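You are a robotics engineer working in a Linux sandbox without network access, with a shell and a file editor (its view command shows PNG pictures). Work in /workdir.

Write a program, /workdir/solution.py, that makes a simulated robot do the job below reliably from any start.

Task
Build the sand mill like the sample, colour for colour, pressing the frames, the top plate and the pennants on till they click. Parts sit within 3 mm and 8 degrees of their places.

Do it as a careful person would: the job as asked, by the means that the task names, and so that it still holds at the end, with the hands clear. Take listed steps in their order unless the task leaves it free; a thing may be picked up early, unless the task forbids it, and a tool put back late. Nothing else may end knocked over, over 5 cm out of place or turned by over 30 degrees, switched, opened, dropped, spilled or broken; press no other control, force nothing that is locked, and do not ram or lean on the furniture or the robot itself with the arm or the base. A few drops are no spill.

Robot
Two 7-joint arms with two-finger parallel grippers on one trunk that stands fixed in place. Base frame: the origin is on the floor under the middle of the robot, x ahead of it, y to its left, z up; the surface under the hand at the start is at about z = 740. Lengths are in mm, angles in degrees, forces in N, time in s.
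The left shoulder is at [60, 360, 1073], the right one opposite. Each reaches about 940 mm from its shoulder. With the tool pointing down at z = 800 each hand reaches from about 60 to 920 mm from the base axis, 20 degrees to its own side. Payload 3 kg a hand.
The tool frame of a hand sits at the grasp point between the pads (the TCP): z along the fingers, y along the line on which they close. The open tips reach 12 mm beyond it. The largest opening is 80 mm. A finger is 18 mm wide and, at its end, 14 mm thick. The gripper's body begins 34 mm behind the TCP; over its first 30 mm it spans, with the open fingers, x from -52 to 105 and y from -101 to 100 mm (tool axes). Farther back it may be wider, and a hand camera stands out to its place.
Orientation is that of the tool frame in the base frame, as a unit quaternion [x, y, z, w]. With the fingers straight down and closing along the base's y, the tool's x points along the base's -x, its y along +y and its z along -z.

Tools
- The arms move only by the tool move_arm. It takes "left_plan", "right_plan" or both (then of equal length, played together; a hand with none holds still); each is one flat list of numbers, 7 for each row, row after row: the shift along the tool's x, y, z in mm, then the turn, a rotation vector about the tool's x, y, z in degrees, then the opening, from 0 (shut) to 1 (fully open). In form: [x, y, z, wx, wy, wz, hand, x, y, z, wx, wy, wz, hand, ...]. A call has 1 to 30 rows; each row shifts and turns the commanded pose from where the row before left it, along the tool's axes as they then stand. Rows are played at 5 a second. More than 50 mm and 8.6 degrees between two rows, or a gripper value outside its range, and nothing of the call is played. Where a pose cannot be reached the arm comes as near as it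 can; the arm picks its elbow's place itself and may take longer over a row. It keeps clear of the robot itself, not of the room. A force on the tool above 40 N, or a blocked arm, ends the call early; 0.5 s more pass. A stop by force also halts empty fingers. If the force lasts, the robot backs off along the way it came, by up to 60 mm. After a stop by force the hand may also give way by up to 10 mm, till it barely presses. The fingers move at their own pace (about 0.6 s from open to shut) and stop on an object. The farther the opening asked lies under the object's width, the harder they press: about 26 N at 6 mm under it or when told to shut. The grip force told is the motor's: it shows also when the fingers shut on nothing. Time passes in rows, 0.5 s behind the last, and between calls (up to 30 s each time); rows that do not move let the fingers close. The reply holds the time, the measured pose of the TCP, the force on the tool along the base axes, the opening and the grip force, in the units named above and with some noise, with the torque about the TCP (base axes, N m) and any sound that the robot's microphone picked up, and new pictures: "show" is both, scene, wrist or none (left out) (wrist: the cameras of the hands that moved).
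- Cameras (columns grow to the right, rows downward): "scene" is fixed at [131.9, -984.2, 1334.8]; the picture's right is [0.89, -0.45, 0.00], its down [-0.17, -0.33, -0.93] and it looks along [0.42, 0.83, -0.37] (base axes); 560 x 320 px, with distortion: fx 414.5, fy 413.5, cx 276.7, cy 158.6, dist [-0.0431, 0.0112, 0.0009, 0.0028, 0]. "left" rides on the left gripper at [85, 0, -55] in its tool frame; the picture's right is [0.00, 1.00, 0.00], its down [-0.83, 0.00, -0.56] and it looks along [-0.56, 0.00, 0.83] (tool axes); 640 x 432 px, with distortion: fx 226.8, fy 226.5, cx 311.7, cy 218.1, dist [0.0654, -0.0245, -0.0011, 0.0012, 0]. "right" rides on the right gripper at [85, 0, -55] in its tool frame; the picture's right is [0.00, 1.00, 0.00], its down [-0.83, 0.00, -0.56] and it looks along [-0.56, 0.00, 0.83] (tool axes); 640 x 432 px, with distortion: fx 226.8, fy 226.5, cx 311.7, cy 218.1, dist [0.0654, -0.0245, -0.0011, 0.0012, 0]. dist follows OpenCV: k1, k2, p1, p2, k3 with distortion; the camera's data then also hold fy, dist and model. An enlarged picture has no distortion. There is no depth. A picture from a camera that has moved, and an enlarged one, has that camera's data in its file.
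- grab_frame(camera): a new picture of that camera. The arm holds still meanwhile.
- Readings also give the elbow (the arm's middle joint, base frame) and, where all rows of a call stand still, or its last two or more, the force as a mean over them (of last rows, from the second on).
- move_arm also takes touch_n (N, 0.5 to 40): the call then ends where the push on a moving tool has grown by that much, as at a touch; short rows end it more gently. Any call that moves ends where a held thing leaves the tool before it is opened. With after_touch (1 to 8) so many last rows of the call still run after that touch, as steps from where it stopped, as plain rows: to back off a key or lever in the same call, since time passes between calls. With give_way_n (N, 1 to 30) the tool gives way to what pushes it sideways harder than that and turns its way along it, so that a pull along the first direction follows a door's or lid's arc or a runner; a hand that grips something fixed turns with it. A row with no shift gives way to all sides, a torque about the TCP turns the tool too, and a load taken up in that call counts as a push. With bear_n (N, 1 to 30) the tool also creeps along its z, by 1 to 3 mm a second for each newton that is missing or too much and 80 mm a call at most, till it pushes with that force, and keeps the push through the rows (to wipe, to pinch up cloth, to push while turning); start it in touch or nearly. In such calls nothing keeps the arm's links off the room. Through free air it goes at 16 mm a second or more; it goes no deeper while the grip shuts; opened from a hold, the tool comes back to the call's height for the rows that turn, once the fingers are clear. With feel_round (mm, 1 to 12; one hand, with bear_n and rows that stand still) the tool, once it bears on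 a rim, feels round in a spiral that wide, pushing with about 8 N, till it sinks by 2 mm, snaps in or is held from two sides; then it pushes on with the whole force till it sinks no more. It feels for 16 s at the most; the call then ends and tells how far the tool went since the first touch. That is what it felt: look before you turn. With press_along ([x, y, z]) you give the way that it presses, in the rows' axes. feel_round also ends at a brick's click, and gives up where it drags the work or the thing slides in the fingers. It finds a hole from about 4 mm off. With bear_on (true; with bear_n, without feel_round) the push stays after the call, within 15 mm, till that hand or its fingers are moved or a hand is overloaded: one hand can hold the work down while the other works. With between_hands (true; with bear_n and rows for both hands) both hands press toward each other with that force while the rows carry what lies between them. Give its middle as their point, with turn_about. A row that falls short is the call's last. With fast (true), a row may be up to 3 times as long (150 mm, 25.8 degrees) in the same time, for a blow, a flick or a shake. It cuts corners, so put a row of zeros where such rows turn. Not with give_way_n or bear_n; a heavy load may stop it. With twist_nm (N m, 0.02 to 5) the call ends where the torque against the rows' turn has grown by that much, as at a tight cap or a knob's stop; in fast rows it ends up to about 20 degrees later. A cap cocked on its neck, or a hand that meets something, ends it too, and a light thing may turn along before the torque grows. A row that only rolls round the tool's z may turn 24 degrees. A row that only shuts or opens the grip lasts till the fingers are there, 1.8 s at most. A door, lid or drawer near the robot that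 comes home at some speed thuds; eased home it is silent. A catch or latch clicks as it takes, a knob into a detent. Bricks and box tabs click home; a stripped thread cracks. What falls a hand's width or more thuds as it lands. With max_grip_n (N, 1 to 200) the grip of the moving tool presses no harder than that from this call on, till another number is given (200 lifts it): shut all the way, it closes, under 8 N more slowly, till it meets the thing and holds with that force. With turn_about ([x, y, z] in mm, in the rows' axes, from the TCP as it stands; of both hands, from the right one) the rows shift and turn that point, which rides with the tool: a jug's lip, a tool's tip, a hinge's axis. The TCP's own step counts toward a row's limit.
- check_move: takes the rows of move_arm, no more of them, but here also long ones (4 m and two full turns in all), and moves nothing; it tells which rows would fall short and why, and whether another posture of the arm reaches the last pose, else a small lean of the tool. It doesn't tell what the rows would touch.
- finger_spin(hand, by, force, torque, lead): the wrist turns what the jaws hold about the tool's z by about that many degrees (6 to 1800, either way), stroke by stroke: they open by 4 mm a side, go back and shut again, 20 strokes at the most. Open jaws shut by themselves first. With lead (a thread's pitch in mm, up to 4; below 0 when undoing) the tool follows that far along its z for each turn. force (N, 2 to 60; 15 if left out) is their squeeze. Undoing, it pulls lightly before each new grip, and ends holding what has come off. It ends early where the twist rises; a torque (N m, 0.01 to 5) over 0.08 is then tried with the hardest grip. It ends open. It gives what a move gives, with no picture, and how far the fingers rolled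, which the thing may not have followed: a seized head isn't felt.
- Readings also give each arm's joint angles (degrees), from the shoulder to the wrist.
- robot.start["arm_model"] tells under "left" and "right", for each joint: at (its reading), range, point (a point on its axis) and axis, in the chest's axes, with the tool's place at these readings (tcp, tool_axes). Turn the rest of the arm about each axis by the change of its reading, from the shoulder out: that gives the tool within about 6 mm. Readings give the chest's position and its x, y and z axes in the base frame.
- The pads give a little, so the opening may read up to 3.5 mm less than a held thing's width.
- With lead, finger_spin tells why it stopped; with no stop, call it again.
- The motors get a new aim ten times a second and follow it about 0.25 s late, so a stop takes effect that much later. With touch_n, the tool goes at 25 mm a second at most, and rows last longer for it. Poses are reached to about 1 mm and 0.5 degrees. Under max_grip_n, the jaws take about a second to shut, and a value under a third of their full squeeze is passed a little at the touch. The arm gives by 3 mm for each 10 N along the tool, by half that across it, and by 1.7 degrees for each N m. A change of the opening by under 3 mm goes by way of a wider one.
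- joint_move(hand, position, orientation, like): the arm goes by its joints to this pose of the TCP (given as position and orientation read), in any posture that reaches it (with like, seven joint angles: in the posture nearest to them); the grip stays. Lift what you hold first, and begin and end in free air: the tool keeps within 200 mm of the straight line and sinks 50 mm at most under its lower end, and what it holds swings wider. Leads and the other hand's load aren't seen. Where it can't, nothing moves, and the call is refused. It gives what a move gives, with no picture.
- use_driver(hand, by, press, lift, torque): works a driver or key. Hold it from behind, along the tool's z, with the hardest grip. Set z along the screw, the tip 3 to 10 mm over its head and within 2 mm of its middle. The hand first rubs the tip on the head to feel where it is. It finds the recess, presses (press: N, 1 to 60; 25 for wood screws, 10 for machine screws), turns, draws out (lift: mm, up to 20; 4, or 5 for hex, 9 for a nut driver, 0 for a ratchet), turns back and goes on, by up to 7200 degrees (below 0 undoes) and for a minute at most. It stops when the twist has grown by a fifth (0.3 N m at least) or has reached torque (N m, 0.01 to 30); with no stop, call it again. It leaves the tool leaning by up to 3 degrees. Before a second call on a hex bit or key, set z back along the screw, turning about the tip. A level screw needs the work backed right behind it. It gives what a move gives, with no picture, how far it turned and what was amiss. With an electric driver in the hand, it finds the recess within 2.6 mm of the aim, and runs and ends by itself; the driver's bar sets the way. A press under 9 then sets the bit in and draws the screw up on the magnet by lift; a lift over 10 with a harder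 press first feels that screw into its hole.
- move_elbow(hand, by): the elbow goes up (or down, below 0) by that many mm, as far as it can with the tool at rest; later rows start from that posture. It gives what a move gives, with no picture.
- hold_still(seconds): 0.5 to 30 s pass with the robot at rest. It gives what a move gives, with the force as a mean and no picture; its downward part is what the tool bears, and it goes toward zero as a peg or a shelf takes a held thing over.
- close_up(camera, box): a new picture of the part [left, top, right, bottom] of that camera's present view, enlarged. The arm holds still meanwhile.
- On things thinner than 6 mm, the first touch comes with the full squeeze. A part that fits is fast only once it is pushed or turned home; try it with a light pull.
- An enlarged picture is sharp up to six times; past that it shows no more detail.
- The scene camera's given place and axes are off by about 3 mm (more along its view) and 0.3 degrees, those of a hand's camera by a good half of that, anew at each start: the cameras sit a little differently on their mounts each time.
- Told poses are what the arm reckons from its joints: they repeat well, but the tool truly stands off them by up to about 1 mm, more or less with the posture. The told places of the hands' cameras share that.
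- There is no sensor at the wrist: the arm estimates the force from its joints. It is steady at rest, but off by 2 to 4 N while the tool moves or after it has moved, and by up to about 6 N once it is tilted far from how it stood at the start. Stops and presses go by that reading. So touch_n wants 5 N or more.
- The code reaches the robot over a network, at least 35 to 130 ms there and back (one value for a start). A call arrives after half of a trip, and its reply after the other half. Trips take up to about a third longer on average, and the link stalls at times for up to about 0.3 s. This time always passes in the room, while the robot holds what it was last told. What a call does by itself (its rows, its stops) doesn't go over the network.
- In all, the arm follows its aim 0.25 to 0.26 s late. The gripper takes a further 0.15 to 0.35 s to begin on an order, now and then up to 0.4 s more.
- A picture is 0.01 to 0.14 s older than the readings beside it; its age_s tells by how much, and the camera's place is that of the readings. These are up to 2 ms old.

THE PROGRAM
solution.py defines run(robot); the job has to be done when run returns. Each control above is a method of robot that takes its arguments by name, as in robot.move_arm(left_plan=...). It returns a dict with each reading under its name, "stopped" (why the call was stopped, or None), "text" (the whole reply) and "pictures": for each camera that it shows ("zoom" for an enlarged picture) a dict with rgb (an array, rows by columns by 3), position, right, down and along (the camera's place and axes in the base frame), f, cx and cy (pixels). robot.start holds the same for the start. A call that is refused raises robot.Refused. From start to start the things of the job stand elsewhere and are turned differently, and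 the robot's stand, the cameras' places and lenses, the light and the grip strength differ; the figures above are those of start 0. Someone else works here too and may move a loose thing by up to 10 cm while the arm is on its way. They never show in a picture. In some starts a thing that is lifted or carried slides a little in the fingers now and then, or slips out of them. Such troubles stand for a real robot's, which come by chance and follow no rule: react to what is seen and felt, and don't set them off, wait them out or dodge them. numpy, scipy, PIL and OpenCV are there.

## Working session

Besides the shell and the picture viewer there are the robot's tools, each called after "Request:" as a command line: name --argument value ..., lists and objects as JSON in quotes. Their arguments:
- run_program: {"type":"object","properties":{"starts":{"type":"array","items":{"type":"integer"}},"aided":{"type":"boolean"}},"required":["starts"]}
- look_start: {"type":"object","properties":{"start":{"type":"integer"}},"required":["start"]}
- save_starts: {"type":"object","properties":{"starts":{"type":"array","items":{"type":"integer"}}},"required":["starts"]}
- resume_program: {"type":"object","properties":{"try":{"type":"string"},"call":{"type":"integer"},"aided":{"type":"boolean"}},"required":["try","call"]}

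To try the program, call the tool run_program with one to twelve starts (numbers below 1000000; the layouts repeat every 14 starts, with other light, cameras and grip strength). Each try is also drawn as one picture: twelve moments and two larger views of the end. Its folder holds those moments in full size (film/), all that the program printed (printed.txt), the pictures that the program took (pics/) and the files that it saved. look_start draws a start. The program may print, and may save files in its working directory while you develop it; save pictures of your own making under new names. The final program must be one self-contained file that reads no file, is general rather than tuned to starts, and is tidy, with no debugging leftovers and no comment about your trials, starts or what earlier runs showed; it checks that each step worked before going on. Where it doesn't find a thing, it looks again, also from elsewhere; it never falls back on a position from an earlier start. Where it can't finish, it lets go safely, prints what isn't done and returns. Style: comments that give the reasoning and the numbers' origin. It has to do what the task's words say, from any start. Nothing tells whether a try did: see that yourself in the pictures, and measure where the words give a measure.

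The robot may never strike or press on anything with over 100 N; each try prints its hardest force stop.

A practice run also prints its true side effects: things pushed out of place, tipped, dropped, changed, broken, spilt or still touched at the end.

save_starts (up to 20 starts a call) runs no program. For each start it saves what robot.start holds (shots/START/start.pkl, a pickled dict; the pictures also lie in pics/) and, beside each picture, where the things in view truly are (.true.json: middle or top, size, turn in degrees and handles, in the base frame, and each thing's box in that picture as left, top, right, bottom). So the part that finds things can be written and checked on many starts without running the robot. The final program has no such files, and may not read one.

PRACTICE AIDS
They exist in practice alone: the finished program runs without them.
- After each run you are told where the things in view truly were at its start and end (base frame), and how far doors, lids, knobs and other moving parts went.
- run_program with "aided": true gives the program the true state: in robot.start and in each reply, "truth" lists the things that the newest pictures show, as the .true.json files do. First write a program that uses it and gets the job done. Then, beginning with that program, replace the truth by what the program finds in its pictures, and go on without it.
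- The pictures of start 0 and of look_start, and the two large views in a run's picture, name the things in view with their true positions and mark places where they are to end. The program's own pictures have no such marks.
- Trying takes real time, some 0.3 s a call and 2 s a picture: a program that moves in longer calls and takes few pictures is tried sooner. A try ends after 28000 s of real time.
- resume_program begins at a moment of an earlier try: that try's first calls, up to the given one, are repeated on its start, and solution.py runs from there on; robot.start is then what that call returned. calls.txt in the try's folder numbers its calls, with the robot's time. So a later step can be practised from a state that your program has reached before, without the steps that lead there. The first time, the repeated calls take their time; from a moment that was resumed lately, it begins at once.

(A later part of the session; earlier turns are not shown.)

```bash
cd /workdir && wc -l src/*.py && cat src/h_job.py
```

```text
   241 src/a_geometry.py
   147 src/b_parts.py
   230 src/c_vision.py
   223 src/d_find.py
   301 src/e_arm.py
   318 src/f_plan.py
   308 src/g_bench.py
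   538 src/h_job.py
  2306 total


# ----------------------------------------------------------------------------------------------
# Building
# ----------------------------------------------------------------------------------------------

Move = collections.namedtuple('Move', 'cost arm pick put held width slide seats')
EASY = 8                             # the cost of a pose with a lean of some 50 degrees and tight margins


def least_cost(kind, all_picks):
    return min((cost + grasps_of(kind).dislikes).min() for _, cost, _ in all_picks)


def hover_over(tool, relief, width, shape, T):
    """A pose clear of the part in pose T, from which the fingers slide straight on to their places:
    from above, or along their own length where the part overhangs them."""
    closing, points = tool[:3, 1], apply(inv(tool) @ T, shape.points)
    rise = unit(Z - closing * closing[2])
    if any(touched(points - h * rise @ tool[:3, :3], width + 2 * TIGHT_PLAY, 0) for h in range(12, 50, 4)):
        rise = -tool[:3, 2]
    height = np.clip(relief.depth(tool[None], finger_points(0, width), 3)[0], 35, 80)
    return shift(min(height / rise[2], 80) * rise) @ tool


def free_spots(relief, radius, near, shun):
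    """A few places on the board, well apart, with the most room for a part of this radius and for fingers."""
    grid = np.mgrid[tuple(slice(low + 15, high - 15, 6) for low, high in BOARD.T)].reshape(2, -1).T
    room = cv2.distanceTransform(np.uint8(relief.tops < 1), cv2.DIST_L2, 5)[relief.cell(grid)]
    inset = np.abs(grid[:, None] - BOARD).min(axis=(1, 2))
    merit = (np.minimum(room - radius, 35) + 2 * np.minimum(np.minimum(room, inset) - radius, 0)
             - 0.03 * norm(grid - near[:2]) - 0.2 * np.maximum(grid[:, 1] + 30, 0))
    for point in shun:
        merit -= np.maximum(170 - norm(grid - point[:2]), 0)
    chosen = []
    for k in np.argsort(-merit):
        if len(chosen) < 4 and merit[k] > merit.max() - 60 and all(norm(grid[k] - c) > 70 for c in chosen):
            chosen.append(grid[k])
    return chosen


def resting_poses(kind, spots, tilt):
    """The part, tilted by this angle and turned every way, touching the board at each spot."""
    tips = [turn(Y, tilt)]
    if tilt % 180 and kind.axis is None:
        tips = [turn(axis, s * tilt) for axis in (X, Y) for s in SIDES[len(kind.likes) - 1:]]
    yaws = [0] if kind.axis is Z and not tilt % 180 else range(0, 360 if tilt else 360 // len(kind.likes), 30)
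    poses = []
    for spot, yaw, tip in itertools.product(spots, yaws, tips):
        T = turn(Z, yaw) @ tip @ shift(-kind.shape.centre)
        poses.append(shift(*spot, -apply(T, kind.shape.hull)[:, 2].min()) @ T)
    return poses


class Builder(Bench):
    """Chooses and makes the moves that build the mill."""

    def __init__(self, robot):
        super().__init__(robot)
        self.failed = []                             # poses of the tool in which a move went wrong

    # Choosing a move

    def doubt(self, tools):
        """A cost on poses like those that went wrong: small after one time, which may have been chance."""
        return 4 * sum((norm((tools - T)[..., :3, 3]) < 12) & (np.abs(tools - T)[..., :3, :3].max(axis=(-2, -1)) < 0.3)
                       for T in self.failed) ** 2

    def picks_of(self, part, relief, way=Grasps.picks):
        return [way(grasps_of(part.kind), relief, arm, part.kind, part.pose) for arm in self.arms]

    def pick_cost(self, part, relief):
        return least_cost(part.kind, self.picks_of(part, relief))

    def moves_to(self, part, all_picks, relief, goals, later, seats):
        """Ways to take the part to one of the goals; `later` is the cost still to come after each."""
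        moves, grasps = [], grasps_of(part.kind)
        for arm, (picks, pick_cost, slides) in zip(self.arms, all_picks):
            pick_cost = pick_cost + grasps.dislikes * (1 + seats) + 0.7 * (arm is not self.arm) + self.doubt(picks)
            useful = cheapest(pick_cost.min(axis=0) + grasps.tilt_costs(part.kind, goals), 400 if seats else 40)
            if not useful:
                continue
            puts, put_cost = grasps.only(useful).costs(relief, arm, part.kind, goals)
            put_cost += np.reshape(later, (-1, 1, 1)) + self.doubt(puts)
            puts, put_cost = puts.reshape(-1, len(useful), 4, 4), put_cost.reshape(-1, len(useful))
            for n, k in enumerate(useful):
                for i, j in itertools.product(cheapest(pick_cost[:, k], 5), cheapest(put_cost[:, n], 5)):
                    cost = pick_cost[i, k] + put_cost[j, n] + norm(turn_between(picks[i, k], puts[j, n])) / 300
                    moves.append(Move(cost, arm, picks[i, k], puts[j, n], inv(grasps.tools[k]), grasps.widths[k],
                                      slides[i, k], seats))
        return moves

    def onward_costs(self, kind, relief, poses, goals):
        """For each pose that a part might be in, the cost of the best move from there to a goal."""
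        best, grasps = np.full(len(poses), np.inf), grasps_of(kind)
        grasps = grasps.only(cheapest(grasps.tilt_costs(kind, poses) + grasps.tilt_costs(kind, goals)
                                      + grasps.dislikes, 300 if len(goals) == 1 else 60) or [0])
        for arm in self.arms:
            cost = grasps.costs(relief, arm, kind, goals)[1].min(axis=(0, 1)) + 2 * grasps.dislikes
            useful = cheapest(cost + grasps.tilt_costs(kind, poses), 30)
            if useful:
                picks = grasps.only(useful).costs(relief, arm, kind, poses)[1]
                best = np.minimum(best, (picks + cost[useful]).min(axis=(1, 2)))
        return best

    def relief_for(self, part, seated=(), gone=()):
        """What stands in the way of handling the part, once other parts are on the mill or gone."""
        things = {p: (p.kind.shape, p.place) for p in seated}
        if part.base.done:
            things[part.base] = part.base.thing
        return Relief(self.things(part, *things, *gone) + [things[p] for p in things if p is not part.base],
                      [things[p] for p in things if p is part.base])

    def ahead_of(self, part):
        return [p for p in self.parts[:self.parts.index(part)] if not p.done]

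    def ways_to_rest(self, part, spots):
        """Sets of poses in which to leave a part at the spots, each pose with the cost still to come.

        Upright is best.  The hand can tip a part by little more than a right angle, so one that lies
        upside down is first laid on its side, or, failing even that, just taken to where there is room.
        """
        kind, relief = part.kind, self.relief_for(part, self.ahead_of(part))
        upright = resting_poses(kind, spots, 0)
        later = np.minimum(self.onward_costs(kind, relief, upright, [part.place]), 30)
        yield upright, later + 5
        askew = resting_poses(kind, spots, 12)
        yield askew, np.full(len(askew), 20)
        better = upright
        for tilt, *others in filter(None, (kind.sides, kind.sides and (180, 168))):
            poses = resting_poses(kind, spots, tilt)
            later = np.minimum.reduce([self.onward_costs(kind, relief, poses, [part.place]),
                                       self.onward_costs(kind, relief, poses, better) + 8, [60] * len(poses)])
            yield poses + [raised(T, 5) for T in poses], np.r_[later + 6, later + 11]
            for other in others:
                tipping = resting_poses(kind, spots, other)
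                yield tipping, np.repeat(later + 11, len(tipping) // len(poses))
            better = poses

    def places_aside(self, part, near, shun=()):
        """Those ways to rest in which the part is wholly on the board and clear of other things."""
        shape, relief = part.kind.shape, Relief(self.things(part))
        for poses, later in self.ways_to_rest(part, free_spots(relief, shape.radius, near, shun)):
            poses = np.array(poses)
            clear = ((relief.depth(poses, shape.points[::5], 2) < 2)
                     & [floor_z(apply(T, shape.hull)).min() == 0 for T in poses])
            if clear.any():
                yield poses[clear], later[clear]

    def move_aside(self, part, rivals=(), shun=()):
        """The best move to a free spot, or one of the rival moves if that is better."""
        relief, moves = Relief(self.things(part)), list(rivals)
        for way in (Grasps.picks, Grasps.skewed_picks):
            picks = self.picks_of(part, relief, way)
            fair = least_cost(part.kind, picks) + 2 * EASY
            for goals, later in self.places_aside(part, part.pose[:3, 3], shun) if fair < np.inf else ():
                moves += self.moves_to(part, picks, relief, goals, later, False)
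                move = self.first_possible(part, [m for m in moves if m.cost < fair])
                if move:
                    return move
                moves = [m for m in moves if m.cost >= fair]
            move, moves = self.first_possible(part, moves), []
            if move:
                return move
        return None

    def soon_shut_in(self, part):
        """Loose parts that will never again be in easy reach once this part is on the tower."""
        for other in self.loose():
            ahead = self.ahead_of(other)
            if part in ahead and other.shifts < 2 and norm(other.pose[:2, 3] - (TOWER_X, 0)) < 220:
                later = np.inf
                for count in range(len(ahead), ahead.index(part), -1):
                    if later > EASY and (count == len(ahead) or ahead[count].kind.clicks):
                        later = min(later, self.pick_cost(other, self.relief_for(other, ahead[:count])))
                if later > EASY and self.pick_cost(other, Relief(self.things(*self.loose()))) + 3 < later:
                    yield other

    def in_the_way(self, part, seats):
        """Loose parts whose going would make this one much easier to handle; the most telling first."""
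        places = [part.pose, part.place][:1 + seats]
        near = [p for p in self.loose() if p is not part and min(norm((p.pose - T)[:2, 3]) for T in places) < 200]

        def cost_without(*others):
            relief = self.relief_for(part, gone=others)
            return (min(80, self.pick_cost(part, relief))
                    + (seats and min(80, self.onward_costs(part.kind, relief, [part.place], [part.place])[0])))

        now = cost_without()
        least = cost_without(*near) if now > EASY else now
        if least > now - EASY:
            return []
        for other in sorted(near, key=lambda p: -norm((p.pose - part.pose)[:2, 3])):
            if cost_without(*set(near) - {other}) < least + (now - least) / 4:
                near.remove(other)
        return near

    def clearing_move(self, part, seats):
        for other in self.in_the_way(part, seats):
            move = other.shifts < 2 and self.move_aside(other, shun=[part.pose[:3, 3], other.pose[:3, 3]])
            if move:
                return other, move
        return None

    def next_move(self, part):
        """The move that best serves to get this part on the mill, and the part that is to make it."""
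        for other in self.soon_shut_in(part) if part.kind.clicks else ():
            mover, move = self.clearing_move(other, False) or (other, self.move_aside(other))
            if move:
                return mover, move
        relief = self.relief_for(part)
        moves = self.moves_to(part, self.picks_of(part, relief), relief, [part.place], [0], True)
        mover, move = part, self.first_possible(part, [m for m in moves if m.cost < 10 + 10 * part.shifts])
        if not move:
            mover, move = self.clearing_move(part, True) or (part, None)
        if not move and np.isfinite(self.onward_costs(part.kind, relief, [part.place], [part.place])[0]):
            move = self.move_aside(part, moves)
        if not move:
            raise Trouble('no grasp is within reach')
        return mover, move

    def first_possible(self, part, moves):
        """The cheapest move that has free ways and that the robot says it can make."""
        relief, without, refused = Relief(self.things()), Relief(self.things(part)), []

        def was_refused(arm, T):
            return any(arm is other and norm(T[:3, 3] - P[:3, 3]) < 12 and norm(turn_between(T, P)) < 12
                       for other, P in refused)

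        for move in sorted(moves, key=first):
            arm = move.arm
            if len(refused) > 25:
                break
            if was_refused(arm, move.pick) or was_refused(arm, move.put):
                continue
            self.use(arm)
            span = move.width + 2 * abs(move.slide)
            hover = hover_over(move.pick, relief, span, *part.thing)
            away = hover_over(move.put, relief, move.width, part.kind.shape, move.put @ move.held)
            load = room_for(part.kind, move.held)
            close_by = np.array(between(move.pick, hover, 15, 8) + between(move.put, away, 15, 8))
            if without.depth(close_by, arm.body, 0, PLATE_Z - 6).max() > 0:
                continue
            there = relief.route(arm, arm.tool, hover, span + 2 * ROOMY_PLAY)
            onward = there and without.route(arm, hover, without.above(move.put, load), move.width, load)
            if not onward:
                refused.append((arm, move.put if there else move.pick))
                continue
            short = arm.short_at(there + [move.pick] + onward + [move.put])
            if short is None:
                return move
            refused.append((arm, move.put if short > len(there) else move.pick))
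        return None

    # Carrying it out

    def holding(self):
        return self.load is not None and self.arm.gap > 0.5

    def pick_up(self, part, move):
        arm, kind, planned = self.arm, part.kind, part.pose
        relief, grasp = Relief(self.things(part)), inv(planned) @ move.pick
        span = move.width + 2 * abs(move.slide)
        arm.opening = min(WIDEST, span + 2 * (TIGHT_PLAY if move.width < 6 and kind is not PENNANT else relief.play(move.pick, span)))
        lift = (hover_over(move.pick, Relief(self.things()), span, *part.thing) - move.pick)[:3, 3]
        self.travel(shift(lift) @ move.pick)
        self.measure(part)
        if part.pose is None or not close_to(kind, part.pose, planned, 7, 7):
            raise Trouble('it has moved')
        tool = alike(kind, part.pose, planned) @ grasp
        tips = apply(tool, finger_points(move.width, arm.opening))
        tool = raised(tool, np.clip((floor_z(tips) + 0.8 - tips[:, 2]).max(), 0, 3))
        arm.go(shift(lift) @ tool)
        arm.go(shift(0.1 * lift) @ tool, step=10, touch_n=10)
        arm.go(tool)
        short = (inv(arm.tool) @ tool)[:3, 3] * (1, 0, 1)        # sideways, the fingers will centre the part
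        self.load, self.held, part.pose = part, shift(short) @ move.held, None
        for gap in (*np.arange(span - 8, move.width, -12), 0):
            arm.open_to(gap)
        if not self.holding() or abs(arm.gap - move.width) > 4:
            self.let_go(move.width, lift)
            raise Trouble('the fingers missed it')
        arm.go(raised(tool, 10), shift(lift) @ tool, step=12)        # first off any peg that it stands on
        self.measure_held()

    def let_go(self, width, lift=None):
        """Opens the fingers and draws them away; the part is taken to stay where it is."""
        arm, part = self.arm, self.load
        arm.go(arm.tool)                             # eases off any push
        play = Relief(self.things()).play(arm.tool, width)
        part.pose, self.load = arm.tool @ self.held, None
        part.last_seen = part.pose[:3, 3]
        arm.open_to(width + 2 * play)
        arm.go(shift(lift) @ arm.tool if lift is not None
               else hover_over(arm.tool, Relief(self.things()), width, *part.thing), step=15)

    def times_heard(self, sound):
        return sum(arm.heard.count(sound) for arm in self.arms)

    def joints_open(self):
        """How many of the joints that were pressed are open now, by the sounds of their shutting and opening."""
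        return sum(p.pressed for p in self.parts) - self.times_heard('snap') + self.times_heard('pop')

    def lower(self, kind, target):
        """Feels the held part down into its seat, but not so far that it clicks; says whether it is in."""
        arm, inside = self.arm, kind.inside
        arm.go(raised(target, kind.entry + 7), step=15, touch_n=10)
        while True:
            aside, above = (arm.tool - target)[:2, 3], (arm.tool - target)[2, 3]
            if arm.lag > (1.3 if above < inside else 2) or above < (inside if kind.clicks else -4):
                return above < inside
            # The arm stops up to 1 mm beside its aim; that is made up for as long as the part has play.
            free = (1, 1) if above > kind.entry + 1 else (kind is WHEEL, 0)
            arm.nudge(*(-0.7 * aside * free), -np.clip(above / 6, 1 if kind.clicks else 1.2, 2.5))

    def seat(self, part, move):
        """A part that catches on a rim is lifted and tried a little aside; dragging it would pop joints."""
        arm, kind, target = self.arm, part.kind, move.put
        for offset in [0 * X] + [1.2 * k * side * axis for k in (1, 2, 3) for axis in (X, Y) for side in SIDES]:
            self.travel(target)
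            if not self.measure_held():
                raise Trouble('it cannot be made out in the fingers')
            self.measure_base(part.base)
            place = alike(kind, part.place, move.put @ self.held)
            target = place @ inv(self.held)
            if kind is WHEEL:                        # share the room between the walls with the fingers
                tips = apply(target, finger_points(arm.gap)) - place[:3, 3]
                along = [-DISC_X, DISC_X, *tips[tips[:, 2] < FRAME_HEIGHT - AXLE_Z] @ place[:3, 0]]
                target = shift(-np.clip((min(along) + max(along)) / 2, -1.7, 1.7) * place[:3, 0]) @ target
            hand = np.vstack([arm.body, finger_points(arm.gap + 1)])
            if self.relief_for(part).depth(raised(target, 3)[None], hand, 0)[0] > 0 and (
                    norm(turn_between(target, move.put)) > 5 or norm((target - move.put)[:3, 3]) > 5):
                raise Trouble('it has slipped too far in the fingers')
            if self.lower(kind, shift(apply(turn(Z, heading(target[:3, 0])), offset)) @ target):
                part.done = True
                self.let_go(arm.gap)
                part.pose = part.place if kind.axis is None else place
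                # The seats leave under 3 mm of play, and let nothing but a pennant turn by much.
                return self.check(part, 4, 5 if kind is PENNANT else 7)
            arm.go(raised(target, kind.entry + 15), step=10)
        raise Trouble('it would not go into its seat')

    def check(self, part, distance, degrees):
        """Looks whether a part sits in its place within these bounds."""
        kind, others = part.kind, self.things(part)
        view = self.arm.look_at(*part.thing, 10)
        T = fit_seated(view, kind, part.colours, part.pose, others)
        score = support(view, kind.shape, part.colours, T, others)
        if score is not None and not (score > LIKELY and close_to(kind, T, part.place, distance, degrees)):
            part.done, part.pose = False, T if score > LIKELY else None
            raise Trouble('it does not sit right')

    def reach(self, options):
        """Takes an empty hand to the cheapest of these (cost, arm, pose, opening) that it can get to."""
        relief = Relief(self.things())
        for _, arm, tool, opening in (options[k] for k in cheapest([o[0] for o in options], 30)):
            self.use(arm)
            route = relief.route(arm, arm.tool, tool, opening)
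            if route and arm.short_at(route) is None:
                arm.opening = opening
                arm.follow(route)
                return tool
        raise Trouble('it is out of reach for pressing')

    def bear_down(self, centred):
        """Creeps down till something clicks; says whether it did.

        A click takes about 4 N.  The push ends at 12 N, or at 7.5 N where it levers on the joints below.
        """
        snaps, lowest = self.times_heard('snap'), self.arm.tool[2, 3] - 9
        while self.arm.lag < (6 if centred else 3.7) and self.arm.tool[2, 3] > lowest:
            self.arm.nudge(0, 0, -0.7)
            if self.times_heard('snap') > snaps:
                return True
        return False

    def press(self, part):
        """Presses on a part with the fingertips.  Were it gripped, its jump at the click could jerk the
        joints below open."""
        presses, relief, options = presses_of(part.kind), self.relief_for(part), []
        for arm in self.arms:
            tools, cost = (a[0] for a in presses.costs(relief, arm, part.kind, [part.pose]))
            options += [(cost[i, k] + presses.dislikes[k] + norm(turn_between(arm.tool, tools[i, k])) / 100
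                         + (arm is not self.arm), arm, raised(tools[i, k], 30), presses.widths[k])
                        for i, k in np.ndindex(cost.shape)]
        hover = self.reach(options)
        self.arm.go(raised(hover, -20), step=15, touch_n=10)
        self.arm.go(raised(hover, -25))
        part.pressed |= self.bear_down(part.kind is not PENNANT) or self.joints_open() < 0
        self.arm.go(hover, step=15)

    def press_from_front(self, part):
        """Presses on a part that is built over: a frame gripped by its walls, the plate on its ends."""
        relief, options = Relief(self.things()), []
        points = [(0, -25, 28)] if part.kind is PLATE else [(0, -22, 15), (0, -22, 41)]
        for arm, point, side, lean in itertools.product(self.arms, points, SIDES, (60, 71)):
            tool = part.pose @ hand_pose(point, 90 * side, lean * side)
            if relief.depth(tool[None], arm.body, 0)[0] < 0:
                before = shift(0, -45, 0) @ tool
                options.append((relief.costs(arm, before[None], 70)[0], arm, before, WIDEST))
        before = self.reach(options)
        arm, tool = self.arm, shift(0, 45, 0) @ before
        arm.go(tool, step=10, touch_n=10)
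        if part.kind is FRAME:
            arm.open_to(0)
        self.bear_down(False)
        arm.go(arm.tool)
        arm.open_to(WIDEST)
        arm.go(tool, before, step=10)

    def shut_joints(self):
        """A joint that has popped open clicks again only under a push on its own part, so all are tried."""
        for part in self.parts:
            if part.pressed and self.joints_open() > 0:
                self.attempt(part, self.press if part is self.top() or part.kind is PENNANT
                             else self.press_from_front)

    def set_down(self, part, put, held):
        self.travel(put)
        self.measure_held()
        tool = put @ held @ inv(alike(part.kind, self.held, held))
        hand = np.vstack([self.arm.body, finger_points(self.arm.gap + 2 * TIGHT_PLAY)])
        relief = Relief(self.things())
        if relief.depth(tool[None], hand, 0)[0] > 8:  # it has slipped, and the hand cannot make up for that
            tool = put
        points = np.vstack([hand, apply(self.held, part.kind.shape.hull)])
        tool = raised(tool, min(40, relief.depth(tool[None], points, 0)[0] + 0.5))
        with contextlib.suppress(Touch):             # on a free spot, that is the board
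            self.arm.go(raised(tool, 6), step=15, touch_n=10)
            self.arm.go(tool, step=3)
        self.let_go(self.arm.gap)
        part.shifts += 1
        self.measure(part)

    def carry_out(self, part, move):
        self.failed.append(move.pick)                # till it has worked
        self.pick_up(part, move)
        self.failed[-1] = move.put
        if move.seats:
            self.seat(part, move)
        else:
            self.set_down(part, move.put, move.held)
        self.failed.pop()

    def recover(self):
        """Lifts the hand clear and empties it, on a free spot if it still holds something."""
        arm, part, relief = self.arm, self.load, Relief(self.things())
        arm.wait(1)
        arm.play([T for T in (raised(arm.tool, height) for height in (10, 20, 30))
                  if relief.depth(T[None], arm.body, 0, PLATE_Z - 6)[0] < 10] or [arm.tool])
        if self.holding():
            grasp = Grasps([(inv(self.held), arm.gap, 0)])
            for goals, later in self.places_aside(part, arm.tool[:3, 3]):
                puts, cost = grasp.costs(relief, arm, part.kind, goals)
                for k in cheapest((cost + later[:, None, None]).ravel(), 3):
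                    if self.holding():
                        with contextlib.suppress(Trouble):
                            return self.set_down(part, puts.reshape(-1, 4, 4)[k], self.held)
        if self.load:
            part.last_seen, self.load = arm.tool[:3, 3], None
            arm.open_to(arm.gap + 10)

    # The whole job

    def attempt(self, part, step):
        """Does one step with a part; if it goes wrong, leaves the hand empty and clear."""
        try:
            step(part)
            return True
        except Trouble as trouble:
            print(f'{part}: {trouble}')
            part.troubles[str(trouble)] += 1
            with contextlib.suppress(Trouble):
                self.recover()
            return False

    def advance(self, part):
        if part.pose is None:
            self.search(part)
        if not part.done and close_to(part.kind, part.pose, part.place, 2.5, 5):   # it has fallen into place
            part.done, part.pose = True, part.place if part.kind.axis is None else part.pose
        if not part.done:
            self.carry_out(*self.next_move(part))
        elif not part.finished:
            self.press(part)
            if not part.pressed:
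                raise Trouble('it did not click')

    def inspect(self):
        """Looks whether the parts that lie open on the mill have stayed there.  Says whether all have."""
        built_on = [p.base for p in self.parts if p.done and p.kind.clicks]
        lying = [p for p in self.parts
                 if p.done and not p.pressed and not (p.kind in (PAN, WHEEL) and p.base in built_on)]
        with contextlib.suppress(Trouble):
            self.go_to_lookout(BEFORE_MILL)
            for part in lying:
                with contextlib.suppress(Trouble):
                    self.check(part, 6, 12)          # from so far off, only a knock shows
        return all(p.done for p in lying)

    def next_part(self):
        return next((p for p in self.parts if p.base.done and not p.finished and not p.given_up), None)

    def build(self):
        self.find_foot()
        self.survey()
        for part in self.parts:
            if part.pose is None:
                self.attempt(part, self.search)
        pops = 0
        for _ in range(150):
            part = self.next_part()
            if part is None and self.inspect():
                break
            if part and not self.attempt(part, self.advance):
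                self.look_round(part)
                self.inspect()
            while pops < min(20, self.times_heard('pop')):
                pops = self.times_heard('pop')
                self.shut_joints()
        self.use(None)

    def left_undone(self):
        return ([f'the {p} is not {"pressed home" if p.done else "in its place"}' for p in self.parts if not p.finished]
                + ['a joint of the tower has popped open'] * (self.joints_open() > 0))


def run(robot):
    builder = Builder(robot)
    try:
        builder.build()
    except (Trouble, robot.Refused) as trouble:
        print('Stopped:', trouble)
        if builder.arm:
            with contextlib.suppress(Trouble, robot.Refused):
                builder.recover()
    undone = builder.left_undone()
    print('Not done: ' + '; '.join(undone) if undone else 'The sand mill is built.')
```

```bash
cd /workdir && cat src/e_arm.py && cat dev/hooks.py
```

```text
# ----------------------------------------------------------------------------------------------
# The arms
# ----------------------------------------------------------------------------------------------

CAMERA = pose(np.array([(0, 1, 0), (-0.8271, 0, -0.5621), (-0.5621, 0, 0.8271)]).T, (85, 0, -55))
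WIDEST = 80
WRIST_BACK, WRIST_ASIDE = 207, 88                    # the wrist's middle from the TCP, by the arm model
FINGER = Shape([prism([(13, -40), (27, -40), (26, -20), (15, -3), (14, 12), (0, 12), (0, -4), (5, -5), (12.5, -17)],
                      -10, 10, axis=0)])
PALM = Shape([block((-20, 21), (-101, 101), (-60, -33.5))], spacing=20)
# The left gripper in its tool frame, as measured with the other hand's camera: palm, the box behind
# it, camera, camera rod, knob, cable and wrist.  The right gripper is its mirror image.
BODY = [np.array([[(18, -102, z), (middle, 0, z), (end, y, z), (-end, y, z), (-middle, 0, z), (-18, -102, z)]
                  for z, middle, end, y in ((-100, 31, 27, 97), (-34, 19, 18, 100))]),
        block((-52, -20), (-16, 16), (-83, -43)), apply(CAMERA, block((-13, 13), (-13, 13), (-24, 0))),
        prism([(-102, 28), (-92, 28), (-69, 84), (-80, 84)], -5, 5, axis=1),
        block((-35, 35), (0, 89), (-143, -102)), block((-6, 6), (-104, 0), (-126, -82)),
        lathe([(45, -165), (45, -95)], sides=12)]
BODY_POINTS = surface_points(triangles_of(BODY), 8)


class Trouble(Exception):
    """A step did not go as planned."""


class Touch(Trouble):
    """The hand, or what it holds, has met something."""


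def hand_pose(position, yaw, lean=0):
    """Fingers down, the camera looking towards `yaw`; a lean points the fingers that way, too."""
    return shift(position) @ turn(Z, yaw) @ turn(Y, 180 - lean)


def raised(T, height):
    return shift(0, 0, height) @ T


def between(A, B, step, degrees):
    """Poses from after A up to B, at most so far apart."""
    count = int(max(norm(B[:3, 3] - A[:3, 3]) / step, norm(turn_between(A, B)) / degrees)) + 1
    return [blend(A, B, (k + 1) / count) for k in range(count)]


def rows_along(poses, step):
    return [T for A, B in zip(poses, poses[1:]) if not np.allclose(A, B, atol=1e-3)
            for T in between(A, B, step, 8)] or poses[:1]


def plan_rows(poses, gap):
    return [float(number) for A, B in zip(poses, poses[1:])
            for number in (*(inv(A) @ B)[:3, 3], *turn_between(A, B), min(1, gap / WIDEST))]


class PadEdges:
    """Those edges of the black pads that the hand's camera sees, in the form that `fit` takes."""

    def __init__(self, gap):
        lines = np.array([[(9, 9.45, -3.6), (9, 9.45, 8.2)], [(9, 3, 9.7), (9, 8.7, 9.7)],
                          [(-9, 2, -5.1), (-9, 5.5, -5.1)]]) + (0, gap / 2, 0)
        lines = np.vstack([lines, lines * (1, -1, 1)])
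        self.edge = np.vstack([np.linspace(a, b, 20) for a, b in lines])
        self.tangent = np.repeat(unit(lines[:, 1] - lines[:, 0]), 20, axis=0)
        self.length, self.centre = np.ones(len(self.edge)), np.zeros(3)

    def edges_seen(self, eye):
        return np.arange(len(self.edge)), True


class Arm:
    """One arm with its gripper and camera.  All poses are in the work frame."""

    def __init__(self, robot, side, work):
        self.robot, self.side, self.work = robot, side, work
        self.reading = dict(robot.start)
        self.lens = robot.start['pictures'][side]
        self.mount, self.gains = CAMERA, np.ones(3)
        self.mirror = 1 if side == 'left' else -1
        self.body = BODY_POINTS * (1, self.mirror, 1)
        self.aim, self.opening = self.tool, WIDEST   # what the arm was last told
        self.heard = ''                              # all sounds so far
        model = robot.start['arm_model'][side]
        self.shoulder_in_base = np.add(robot.start['chest position'], model['point'][1])
        # The arms mirror each other, so their last joints count in opposite senses.
        sense = -np.sign(np.dot(model['axis'][6], model['tool_axes'][2]))
        self.twist_range = sorted(sense * np.array(model['range'][6]))
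        self.easy_joints = list(model['at'])

    def read(self, name):
        return np.array(self.reading[f'{self.side}_{name}'], float)

    @property
    def tool(self):
        rotation = Rotation.from_quat(self.read('orientation')).as_matrix()
        return inv(self.work) @ pose(rotation, self.read('position'))

    @property
    def gap(self):
        return float(self.read('finger_gap'))

    @property
    def lag(self):
        """How far the tool is held up over its aim: 1 mm for about 2 N, and steadier than the told force."""
        return (self.tool - self.aim)[2, 3]

    @property
    def flipped(self):
        """Passing through nearly straight, the wrist may roll over to the forearm's other side."""
        return abs(self.read('joint angles')[4]) > 90

    @property
    def shoulder(self):
        return apply(inv(self.work), self.shoulder_in_base)

    @property
    def rest(self):
        """A pose close before the shoulder, where the hand is out of the other arm's way."""
        return inv(self.work) @ hand_pose(self.shoulder_in_base * (1, 0.95, 1) + (210, 0, 7), 0)

    # Reach

    def lowest_at(self, positions):
        """Near the shoulder the hand stays as high as at rest, since the elbow folds no farther."""
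        return self.rest[2, 3] - 350 * ramp(norm((positions - self.shoulder)[:, :2]), 290, 430)

    def forearm(self, wrists):
        """Its direction with the elbow on top.  By the arm model, the upper arm is 327 and the forearm
        393 mm long, and the forearm's axis misses the elbow by 12 degrees."""
        span, outward = norm(wrists - self.shoulder)[..., None], unit(wrists - self.shoulder)
        dip = np.arccos(np.clip((span ** 2 + 393 ** 2 - 327 ** 2) / (2 * span * 393), -1, 1)) + np.radians(12)
        return outward * np.cos(dip) - unit(square_to(Z, outward)) * np.sin(dip)

    def inward(self, positions, axes):
        """The side of the tool's axis on which the wrist sits: about where the forearm comes from.

        Where the wrist is nearly straight, the arm rather swings its elbow and keeps to the shoulder's side.
        """
        flanges = positions - WRIST_BACK * axes
        back = unit(square_to((self.shoulder - flanges) * (1, 1, 0), axes))
        return unit(0.6 * back - square_to(self.forearm(flanges + WRIST_ASIDE * back), axes))

    def twist(self, tools):
        """About the last joint's angle in these poses, anticlockwise as seen from above."""
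        inward = self.inward(tools[..., :3, 3], tools[..., :3, 2])
        x, y = (dot(tools[..., :3, k], inward) for k in (0, 1))
        middle = np.mean(self.twist_range)
        return middle + wrap(np.degrees(np.arctan2(y, x)) - middle)

    def posture(self, tools):
        """How awkward each pose is (infinite if out of reach), and points along wrist and forearm.

        The last two points are where the wrist's hub gets to if the elbow has drifted either way.
        """
        axes = tools[:, :3, 2]
        inward = self.inward(tools[:, :3, 3], axes)
        sideways = self.mirror * np.cross(inward, axes)          # the forearm holds the wrist from this side
        flange = tools[:, :3, 3] - WRIST_BACK * axes
        wrist = flange + WRIST_ASIDE * inward
        span, forearm = norm(wrist - self.shoulder), self.forearm(wrist)
        back = unit(square_to((self.shoulder - flange) * (1, 1, 0), axes))
        bend = np.degrees(np.arcsin(-dot(forearm, back)))
        spare = np.ptp(self.twist_range) / 2 - np.abs(self.twist(tools) - np.mean(self.twist_range))
        cost = (4 * ramp(span, 680, 712) ** 2 + 2 * ramp(spare, 35, 8) + ramp(spare, 160, 0) / 2
                + 4 * ramp(dot(inward, back), 0.87, 0.5))
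        cost[(span > 712) | (spare < 8) | (bend < -24)] = np.inf
        links = [flange, wrist, wrist - 90 * forearm, wrist - 200 * forearm, wrist - 90 * forearm + 70 * sideways]
        hubs = [wrist + 85 * sideways + k * (inward - sideways) for k in (0, -28, 28)]
        return cost, np.stack(links + hubs, axis=1)

    def way(self, A, B):
        """Poses from after A to B on a straight line, turning the way that the last joint allows."""
        twists = self.twist(A), self.twist(B)
        count = int(max(abs(twists[1] - twists[0]), angle(A[:3, 2], B[:3, 2])) / 40) + 1
        poses = []
        for share in np.arange(1, count) / count:
            position, axis = ((A + share * (B - A))[:3, k] for k in (3, 2))
            axis = unit(axis)
            x = apply(turn(axis, -np.interp(share, (0, 1), twists)), self.inward(position, axis))
            poses.append(pose(np.c_[x, np.cross(axis, x), axis], position))
        return poses + [B]

    def short_at(self, poses):
        """Asks the robot about a run of poses; gives the index of the first that it cannot reach."""
        rows = plan_rows([self.aim] + poses[:30], self.opening)
        try:
            text = self.robot.check_move(**{f'{self.side}_plan': rows})['text']
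        except self.robot.Refused:
            return None
        short = re.search(r'fall short: row (\d+)', text)
        return int(short[1]) - 1 if short else None

    # Moving

    def take(self, reply):
        self.reading.update(reply)
        self.heard += str(reply.get('heard') or '')

    def play(self, poses, **options):
        """Moves through the poses, one to a row.  Gives the reason if it ended early."""
        for k in range(0, len(poses), 30):
            rows = plan_rows([self.aim] + poses[k:k + 30], self.opening)
            reply = self.robot.move_arm(**{f'{self.side}_plan': rows}, **options)
            self.take(reply)
            if reply['stopped'] or 'out of reach' in reply['text']:
                self.aim = self.tool
                return reply['stopped'] or 'out of reach'
            self.aim = poses[k:k + 30][-1]
        return None

    def go(self, *poses, step=40, **options):
        """Moves through free air, easing into the last pose."""
        rows = rows_along([self.aim, *poses], step)
        rows[-1:] = between(([self.aim] + rows)[-2], rows[-1], 20, 4)
        ended = self.play(rows, **options)
        if ended:
            raise (Touch if 'force' in ended else Trouble)(ended)
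        self.aim = self.tool                         # so that small errors do not add up

    def nudge(self, *vector):
        """Shifts the aim while in touch with something; the arm then acts as a spring."""
        ended = self.play([shift(*vector) @ self.aim])
        if ended:
            raise Trouble(ended)

    def open_to(self, gap):
        self.opening = min(gap, WIDEST)
        ended = self.play([self.aim] * 2)
        if ended:
            raise Trouble(ended)

    def raise_elbow(self):
        """The elbow drifts aside from move to move, but the room for the arm is reckoned with it on top."""
        outward = apply(self.work @ self.tool, -WRIST_BACK * Z) - self.shoulder_in_base
        if abs((self.read('elbow') - self.shoulder_in_base) @ unit(np.cross(outward, Z))) > 55:
            self.take(self.robot.move_elbow(hand=self.side, by=200))
            self.aim = self.tool

    def follow(self, route, step=45):
        """Goes along a route in stages, so that the elbow cannot drift far."""
        rows = rows_along([self.aim, *route], step)
        for stage in np.array_split(rows, len(rows) // 12 + 1):
            self.go(*stage, step=48)
            self.raise_elbow()

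    def unwind(self):
        """Frees a flipped wrist: straight up, then by the joints to the rest pose."""
        self.play(between(self.tool, raised(self.tool, (self.rest - self.tool)[2, 3]), 40, 8))
        rest = self.work @ self.rest
        try:
            self.take(self.robot.joint_move(hand=self.side, position=rest[:3, 3].tolist(), like=self.easy_joints,
                                            orientation=Rotation.from_matrix(rest[:3, :3]).as_quat().tolist()))
        except self.robot.Refused:
            raise Trouble('the wrist is locked') from None
        self.aim = self.tool

    def wait(self, seconds):
        self.take(self.robot.hold_still(seconds=seconds))

    # Looking

    def look(self, points):
        """An enlarged picture of the part of the camera's view in which these points lie."""
        tool = self.tool
        seen = apply(inv(tool @ self.mount), points)
        flat = np.clip(seen[:, :2] / np.maximum(seen[:, 2:], 10), -1.4, 1.4)
        k1, k2 = self.lens.get('dist', (0, 0))[:2]
        flat *= np.polyval((k2, k1, 1), norm(flat) ** 2)[:, None]
        pixels = flat * self.lens['f'] + (self.lens['cx'], self.lens['cy'])
        size = np.array(self.lens['rgb'].shape[1::-1])
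        half = np.clip(np.ptp(pixels, axis=0), size / 6, size) / 2     # sharp up to six times
        middle = np.clip((pixels.min(axis=0) + pixels.max(axis=0)) / 2, half, size - half)
        box = [int(v) for v in (*(middle - half), *(middle + half))]
        reply = self.robot.close_up(camera=self.side, box=box)
        self.take(reply)
        hand = [(FINGER, tool @ turn(Z, a) @ shift(0, self.gap / 2, 0)) for a in (0, 180)]
        return View(reply['pictures']['zoom'], tool @ self.mount, self.gains, hand + [(PALM, tool)])

    def look_at(self, shape, T, margin):
        corners = apply(T, shape.hull)
        return self.look(np.vstack([corners + margin * s * axis for s in SIDES for axis in (X, Y, Z)]))

    def calibrate(self):
        """The camera sits up to 3 mm off its stated place; the pads in its picture tell by how much."""
        pads, tool = PadEdges(self.gap), self.tool
        view = self.look(apply(tool, np.vstack([pads.edge * 1.15 + 6 * s * Z for s in SIDES])))
        view.hand = []
        seen = fit(view, pads, ('black',), tool, (), (3, 3, 3, 0.001, 0.001, 0.001),
                   (6, 5, 3, 2, 1.2, 0.8, 0.5))
        error = (inv(tool) @ seen)[:3, 3]
        if support(view, pads, ('black',), seen) > 0.5:
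            self.mount = shift(-error) @ self.mount

    def balance(self):
        """Takes out the camera's colour cast by the grey of the board."""
        view = self.look_at(BOARDS, pose(), 0)
        board = view.rgb[view.outline([(BOARDS, pose())]) > 0]
        if len(board) > 5000:
            grey = np.median(board, axis=0) / BOARD_GREY
            self.gains = np.clip(self.gains * grey.mean() / grey, 0.75, 1.3)


# ---- development hooks (not part of the final program) ----
import time as _time, pickle as _pickle, traceback as _tb
np.set_printoptions(precision=1, suppress=True, linewidth=200)
_S = dict(b=None, n=0, t=0, calls=0, t0=_time.process_time(), truth={})
_log = open('log.txt', 'w')
def log(*a): _log.write(f"[{_S['t']:.0f}s c{_S['calls']} p{_S['n']}] " + ' '.join(map(str, a)) + '\n'); _log.flush()
_print = print
def print(*a): log('!!', *a)
def fmt(T): return 'None' if T is None else f'{T[:3, 3]} y{heading(T[:3, 0]):.1f} t{angle(T[:3, 2], Z):.1f}'
def fmtt(T): return f'{T[:3, 3].round()} yaw{heading(-T[:3, 0]):.0f} pitch{np.degrees(np.arcsin(-T[2, 0])):.0f} roll{np.degrees(np.arcsin(T[2, 1])):.0f}'
def _wrap(cls, name):
    def deco(f):
        old = getattr(cls, name); setattr(cls, name, lambda self, *a, **k: f(old, self, *a, **k))
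    return deco
@_wrap(Arm, 'take')
def _(old, self, reply):
    old(self, reply); _S['t'] = reply.get('time_s', _S['t']); _S['calls'] += 1
    if reply.get('heard'): log('  heard', reply['heard'])
    if reply.get('stopped') or 'joint' in str([v for k, v in reply.items() if 'reach' in k]) or 'short by' in reply['text']: log('  STOP', self.side, reply['stopped'], [v for k, v in reply.items() if 'reach' in k], fmtt(self.tool), self.read('joint angles'))
    if reply.get('truth') and reply.get('pictures'): _S['truth'] = reply['truth']
    if f'{self.side}_joint angles' in reply: _Q.append((self.side, self.work, self.tool, self.read('joint angles'), self.read('elbow')))
_Q = []
@_wrap(Arm, 'short_at')
def _(old, self, poses):
    r = old(self, poses); _S['calls'] += 1
    if r is not None: log('  short at', r, 'of', len(poses), self.side, fmtt(poses[r]), 'cost', self.posture(poses[r][None])[0], 'twist %.0f' % self.twist(poses[r]), _S.get('why'))
    return r
@_wrap(View, '__init__')
def _(old, self, picture, camera, gains=1.0, hand=()):
    old(self, picture, camera, gains, hand); _S['n'] += 1; _S['view'] = self; b = _S['b']
    _pickle.dump(dict(pic={k: picture[k] for k in ('f', 'cx', 'cy')}, camera=camera, gains=gains, hand=[T for _, T in hand], work=b.arms[0].work, truth=_S['truth'],
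                      poses=[p.pose for p in (b.foot, *b.parts)], done=[p.done for p in (b.foot, *b.parts)], load=b.load and b.parts.index(b.load), held=b.held), open(f"v{_S['n']:03d}.pkl", 'wb'))
def terr(part, T):
    if T is None or not _S['truth']: return ''
    c = apply(T, part.kind.shape.centre); W = inv(_S['b'].arms[0].work)
    e = [c - apply(W, t['centre']) for t in _S['truth'] if t['name'].startswith(part.colours[-1]) and t['name'].endswith(part.kind.name)]
    return f'err{min(e, key=norm)}' if e else ''
@_wrap(Bench, 'identify')
def _(old, self, view, parts, near, reach):
    t = _time.process_time(); r = old(self, view, parts, near, reach); log('  identify', near.round(), reach, '->', r[2], '%.2f' % r[0], fmt(r[1]), terr(r[2], r[1]), '%.1fs' % (_time.process_time() - t)); return r
@_wrap(Bench, 'centre_on')
def _(old, self, foot): old(self, foot); log('foot', fmt(foot), 'mounts', *[(a.mount - CAMERA)[:3, 3] for a in self.arms])
@_wrap(Bench, 'read_sample')
def _(old, self): old(self); log('sample', *[p.colours[0] for p in self.parts[2:8]])
@_wrap(Bench, 'measure')
def _(old, self, part):
    P = part.pose; r = old(self, part); T = part.pose
    log('  measure', part, fmt(T), '' if T is None else f'moved{(T - P)[:3, 3]} s{likeness(_S["view"], part.kind, part.colours, T, self.things(part)):.2f}', terr(part, T)); return r
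@_wrap(Bench, 'measure_held')
def _(old, self):
    P = self.held; r = old(self); part = self.load; T = alike(part.kind, self.held, P)
    log('  held d', (T - P)[:3, 3], P[:3, :3] @ turn_between(P, T), 'gap', self.arm.gap, f's{likeness(_S["view"], part.kind, part.colours, self.arm.tool @ self.held):.2f}', terr(part, self.arm.tool @ T)); return r
@_wrap(Bench, 'measure_base')
def _(old, self, base):
    P = base.pose; r = old(self, base); o = self.things(base) + ([(self.load.kind.shape, self.arm.tool @ self.held)] if self.load else [])
    log('  base', base, fmt(base.pose), 'd', (base.pose - P)[:3, 3], 's%.2f' % (support(_S['view'], base.kind.shape, base.colours, base.pose, o) or -1), terr(base, base.pose)); return r
@_wrap(Builder, 'lower')
def _(old, self, kind, target):
    c = _S['calls']; r = old(self, kind, target); log('  lower', r, 'off', (self.arm.tool - target)[:3, 3], 'F', self.arm.read('ft_force'), 'calls', _S['calls'] - c); return r
@_wrap(Builder, 'carry_out')
def _(old, self, part, move):
    log('MOVE', part, 'seat' if move.seats else 'ASIDE', move.arm.side, 'cost %.1f w%.0f s%.0f' % (move.cost, move.width, move.slide), fmtt(move.pick), '->', fmtt(move.put)); return old(self, part, move)
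@_wrap(Builder, '__init__')
def _(old, self, robot): _S['b'] = self; old(self, robot)
_run = run
def run(robot):
    cm = robot.check_move
    def check(**k):
        r = cm(**k); _S['why'] = r['text'][r['text'].find('('):][:110]; return r
    try: robot.check_move = check
    except Exception: pass
    try: _run(robot)
    except Exception: log('CRASH', _tb.format_exc())
    log('END cpu %.0f' % (_time.process_time() - _S['t0'])); _pickle.dump(_Q, open('joints.pkl', 'wb'))
@_wrap(Builder, 'bear_down')
def _(old, self, part):
    c = _S['calls']; _S['trace'] = []
    try: return old(self, part)
    finally: log('  press', part, self.arm.side, fmtt(self.arm.tool), 'calls', _S['calls'] - c, *_S['trace'][-2:]); _S['trace'] = None
@_wrap(Arm, 'nudge')
def _(old, self, *v):
    old(self, *v)
    if _S.get('trace') is not None: _S['trace'].append('z%.1f/lag%.1f/F%s' % (self.tool[2, 3], (self.tool - self.aim)[2, 3], self.read('ft_force').round().astype(int)))
@_wrap(Builder, 'check')
def _(old, self, part, *a):
    global close_to
    ct = close_to
    def spy(kind, A, B, *b): log('  check', part, (apply(A, kind.shape.centre) - apply(B, kind.shape.centre)), turn_between(alike(kind, A, B), B), 's%.2f' % support(_S['view'], kind.shape, part.colours, A, self.things(part))); return ct(kind, A, B, *b)
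    close_to = spy
    try: return old(self, part, *a)
    except Trouble: log('  CHECK FAILED', part); raise
    finally: close_to = ct
```

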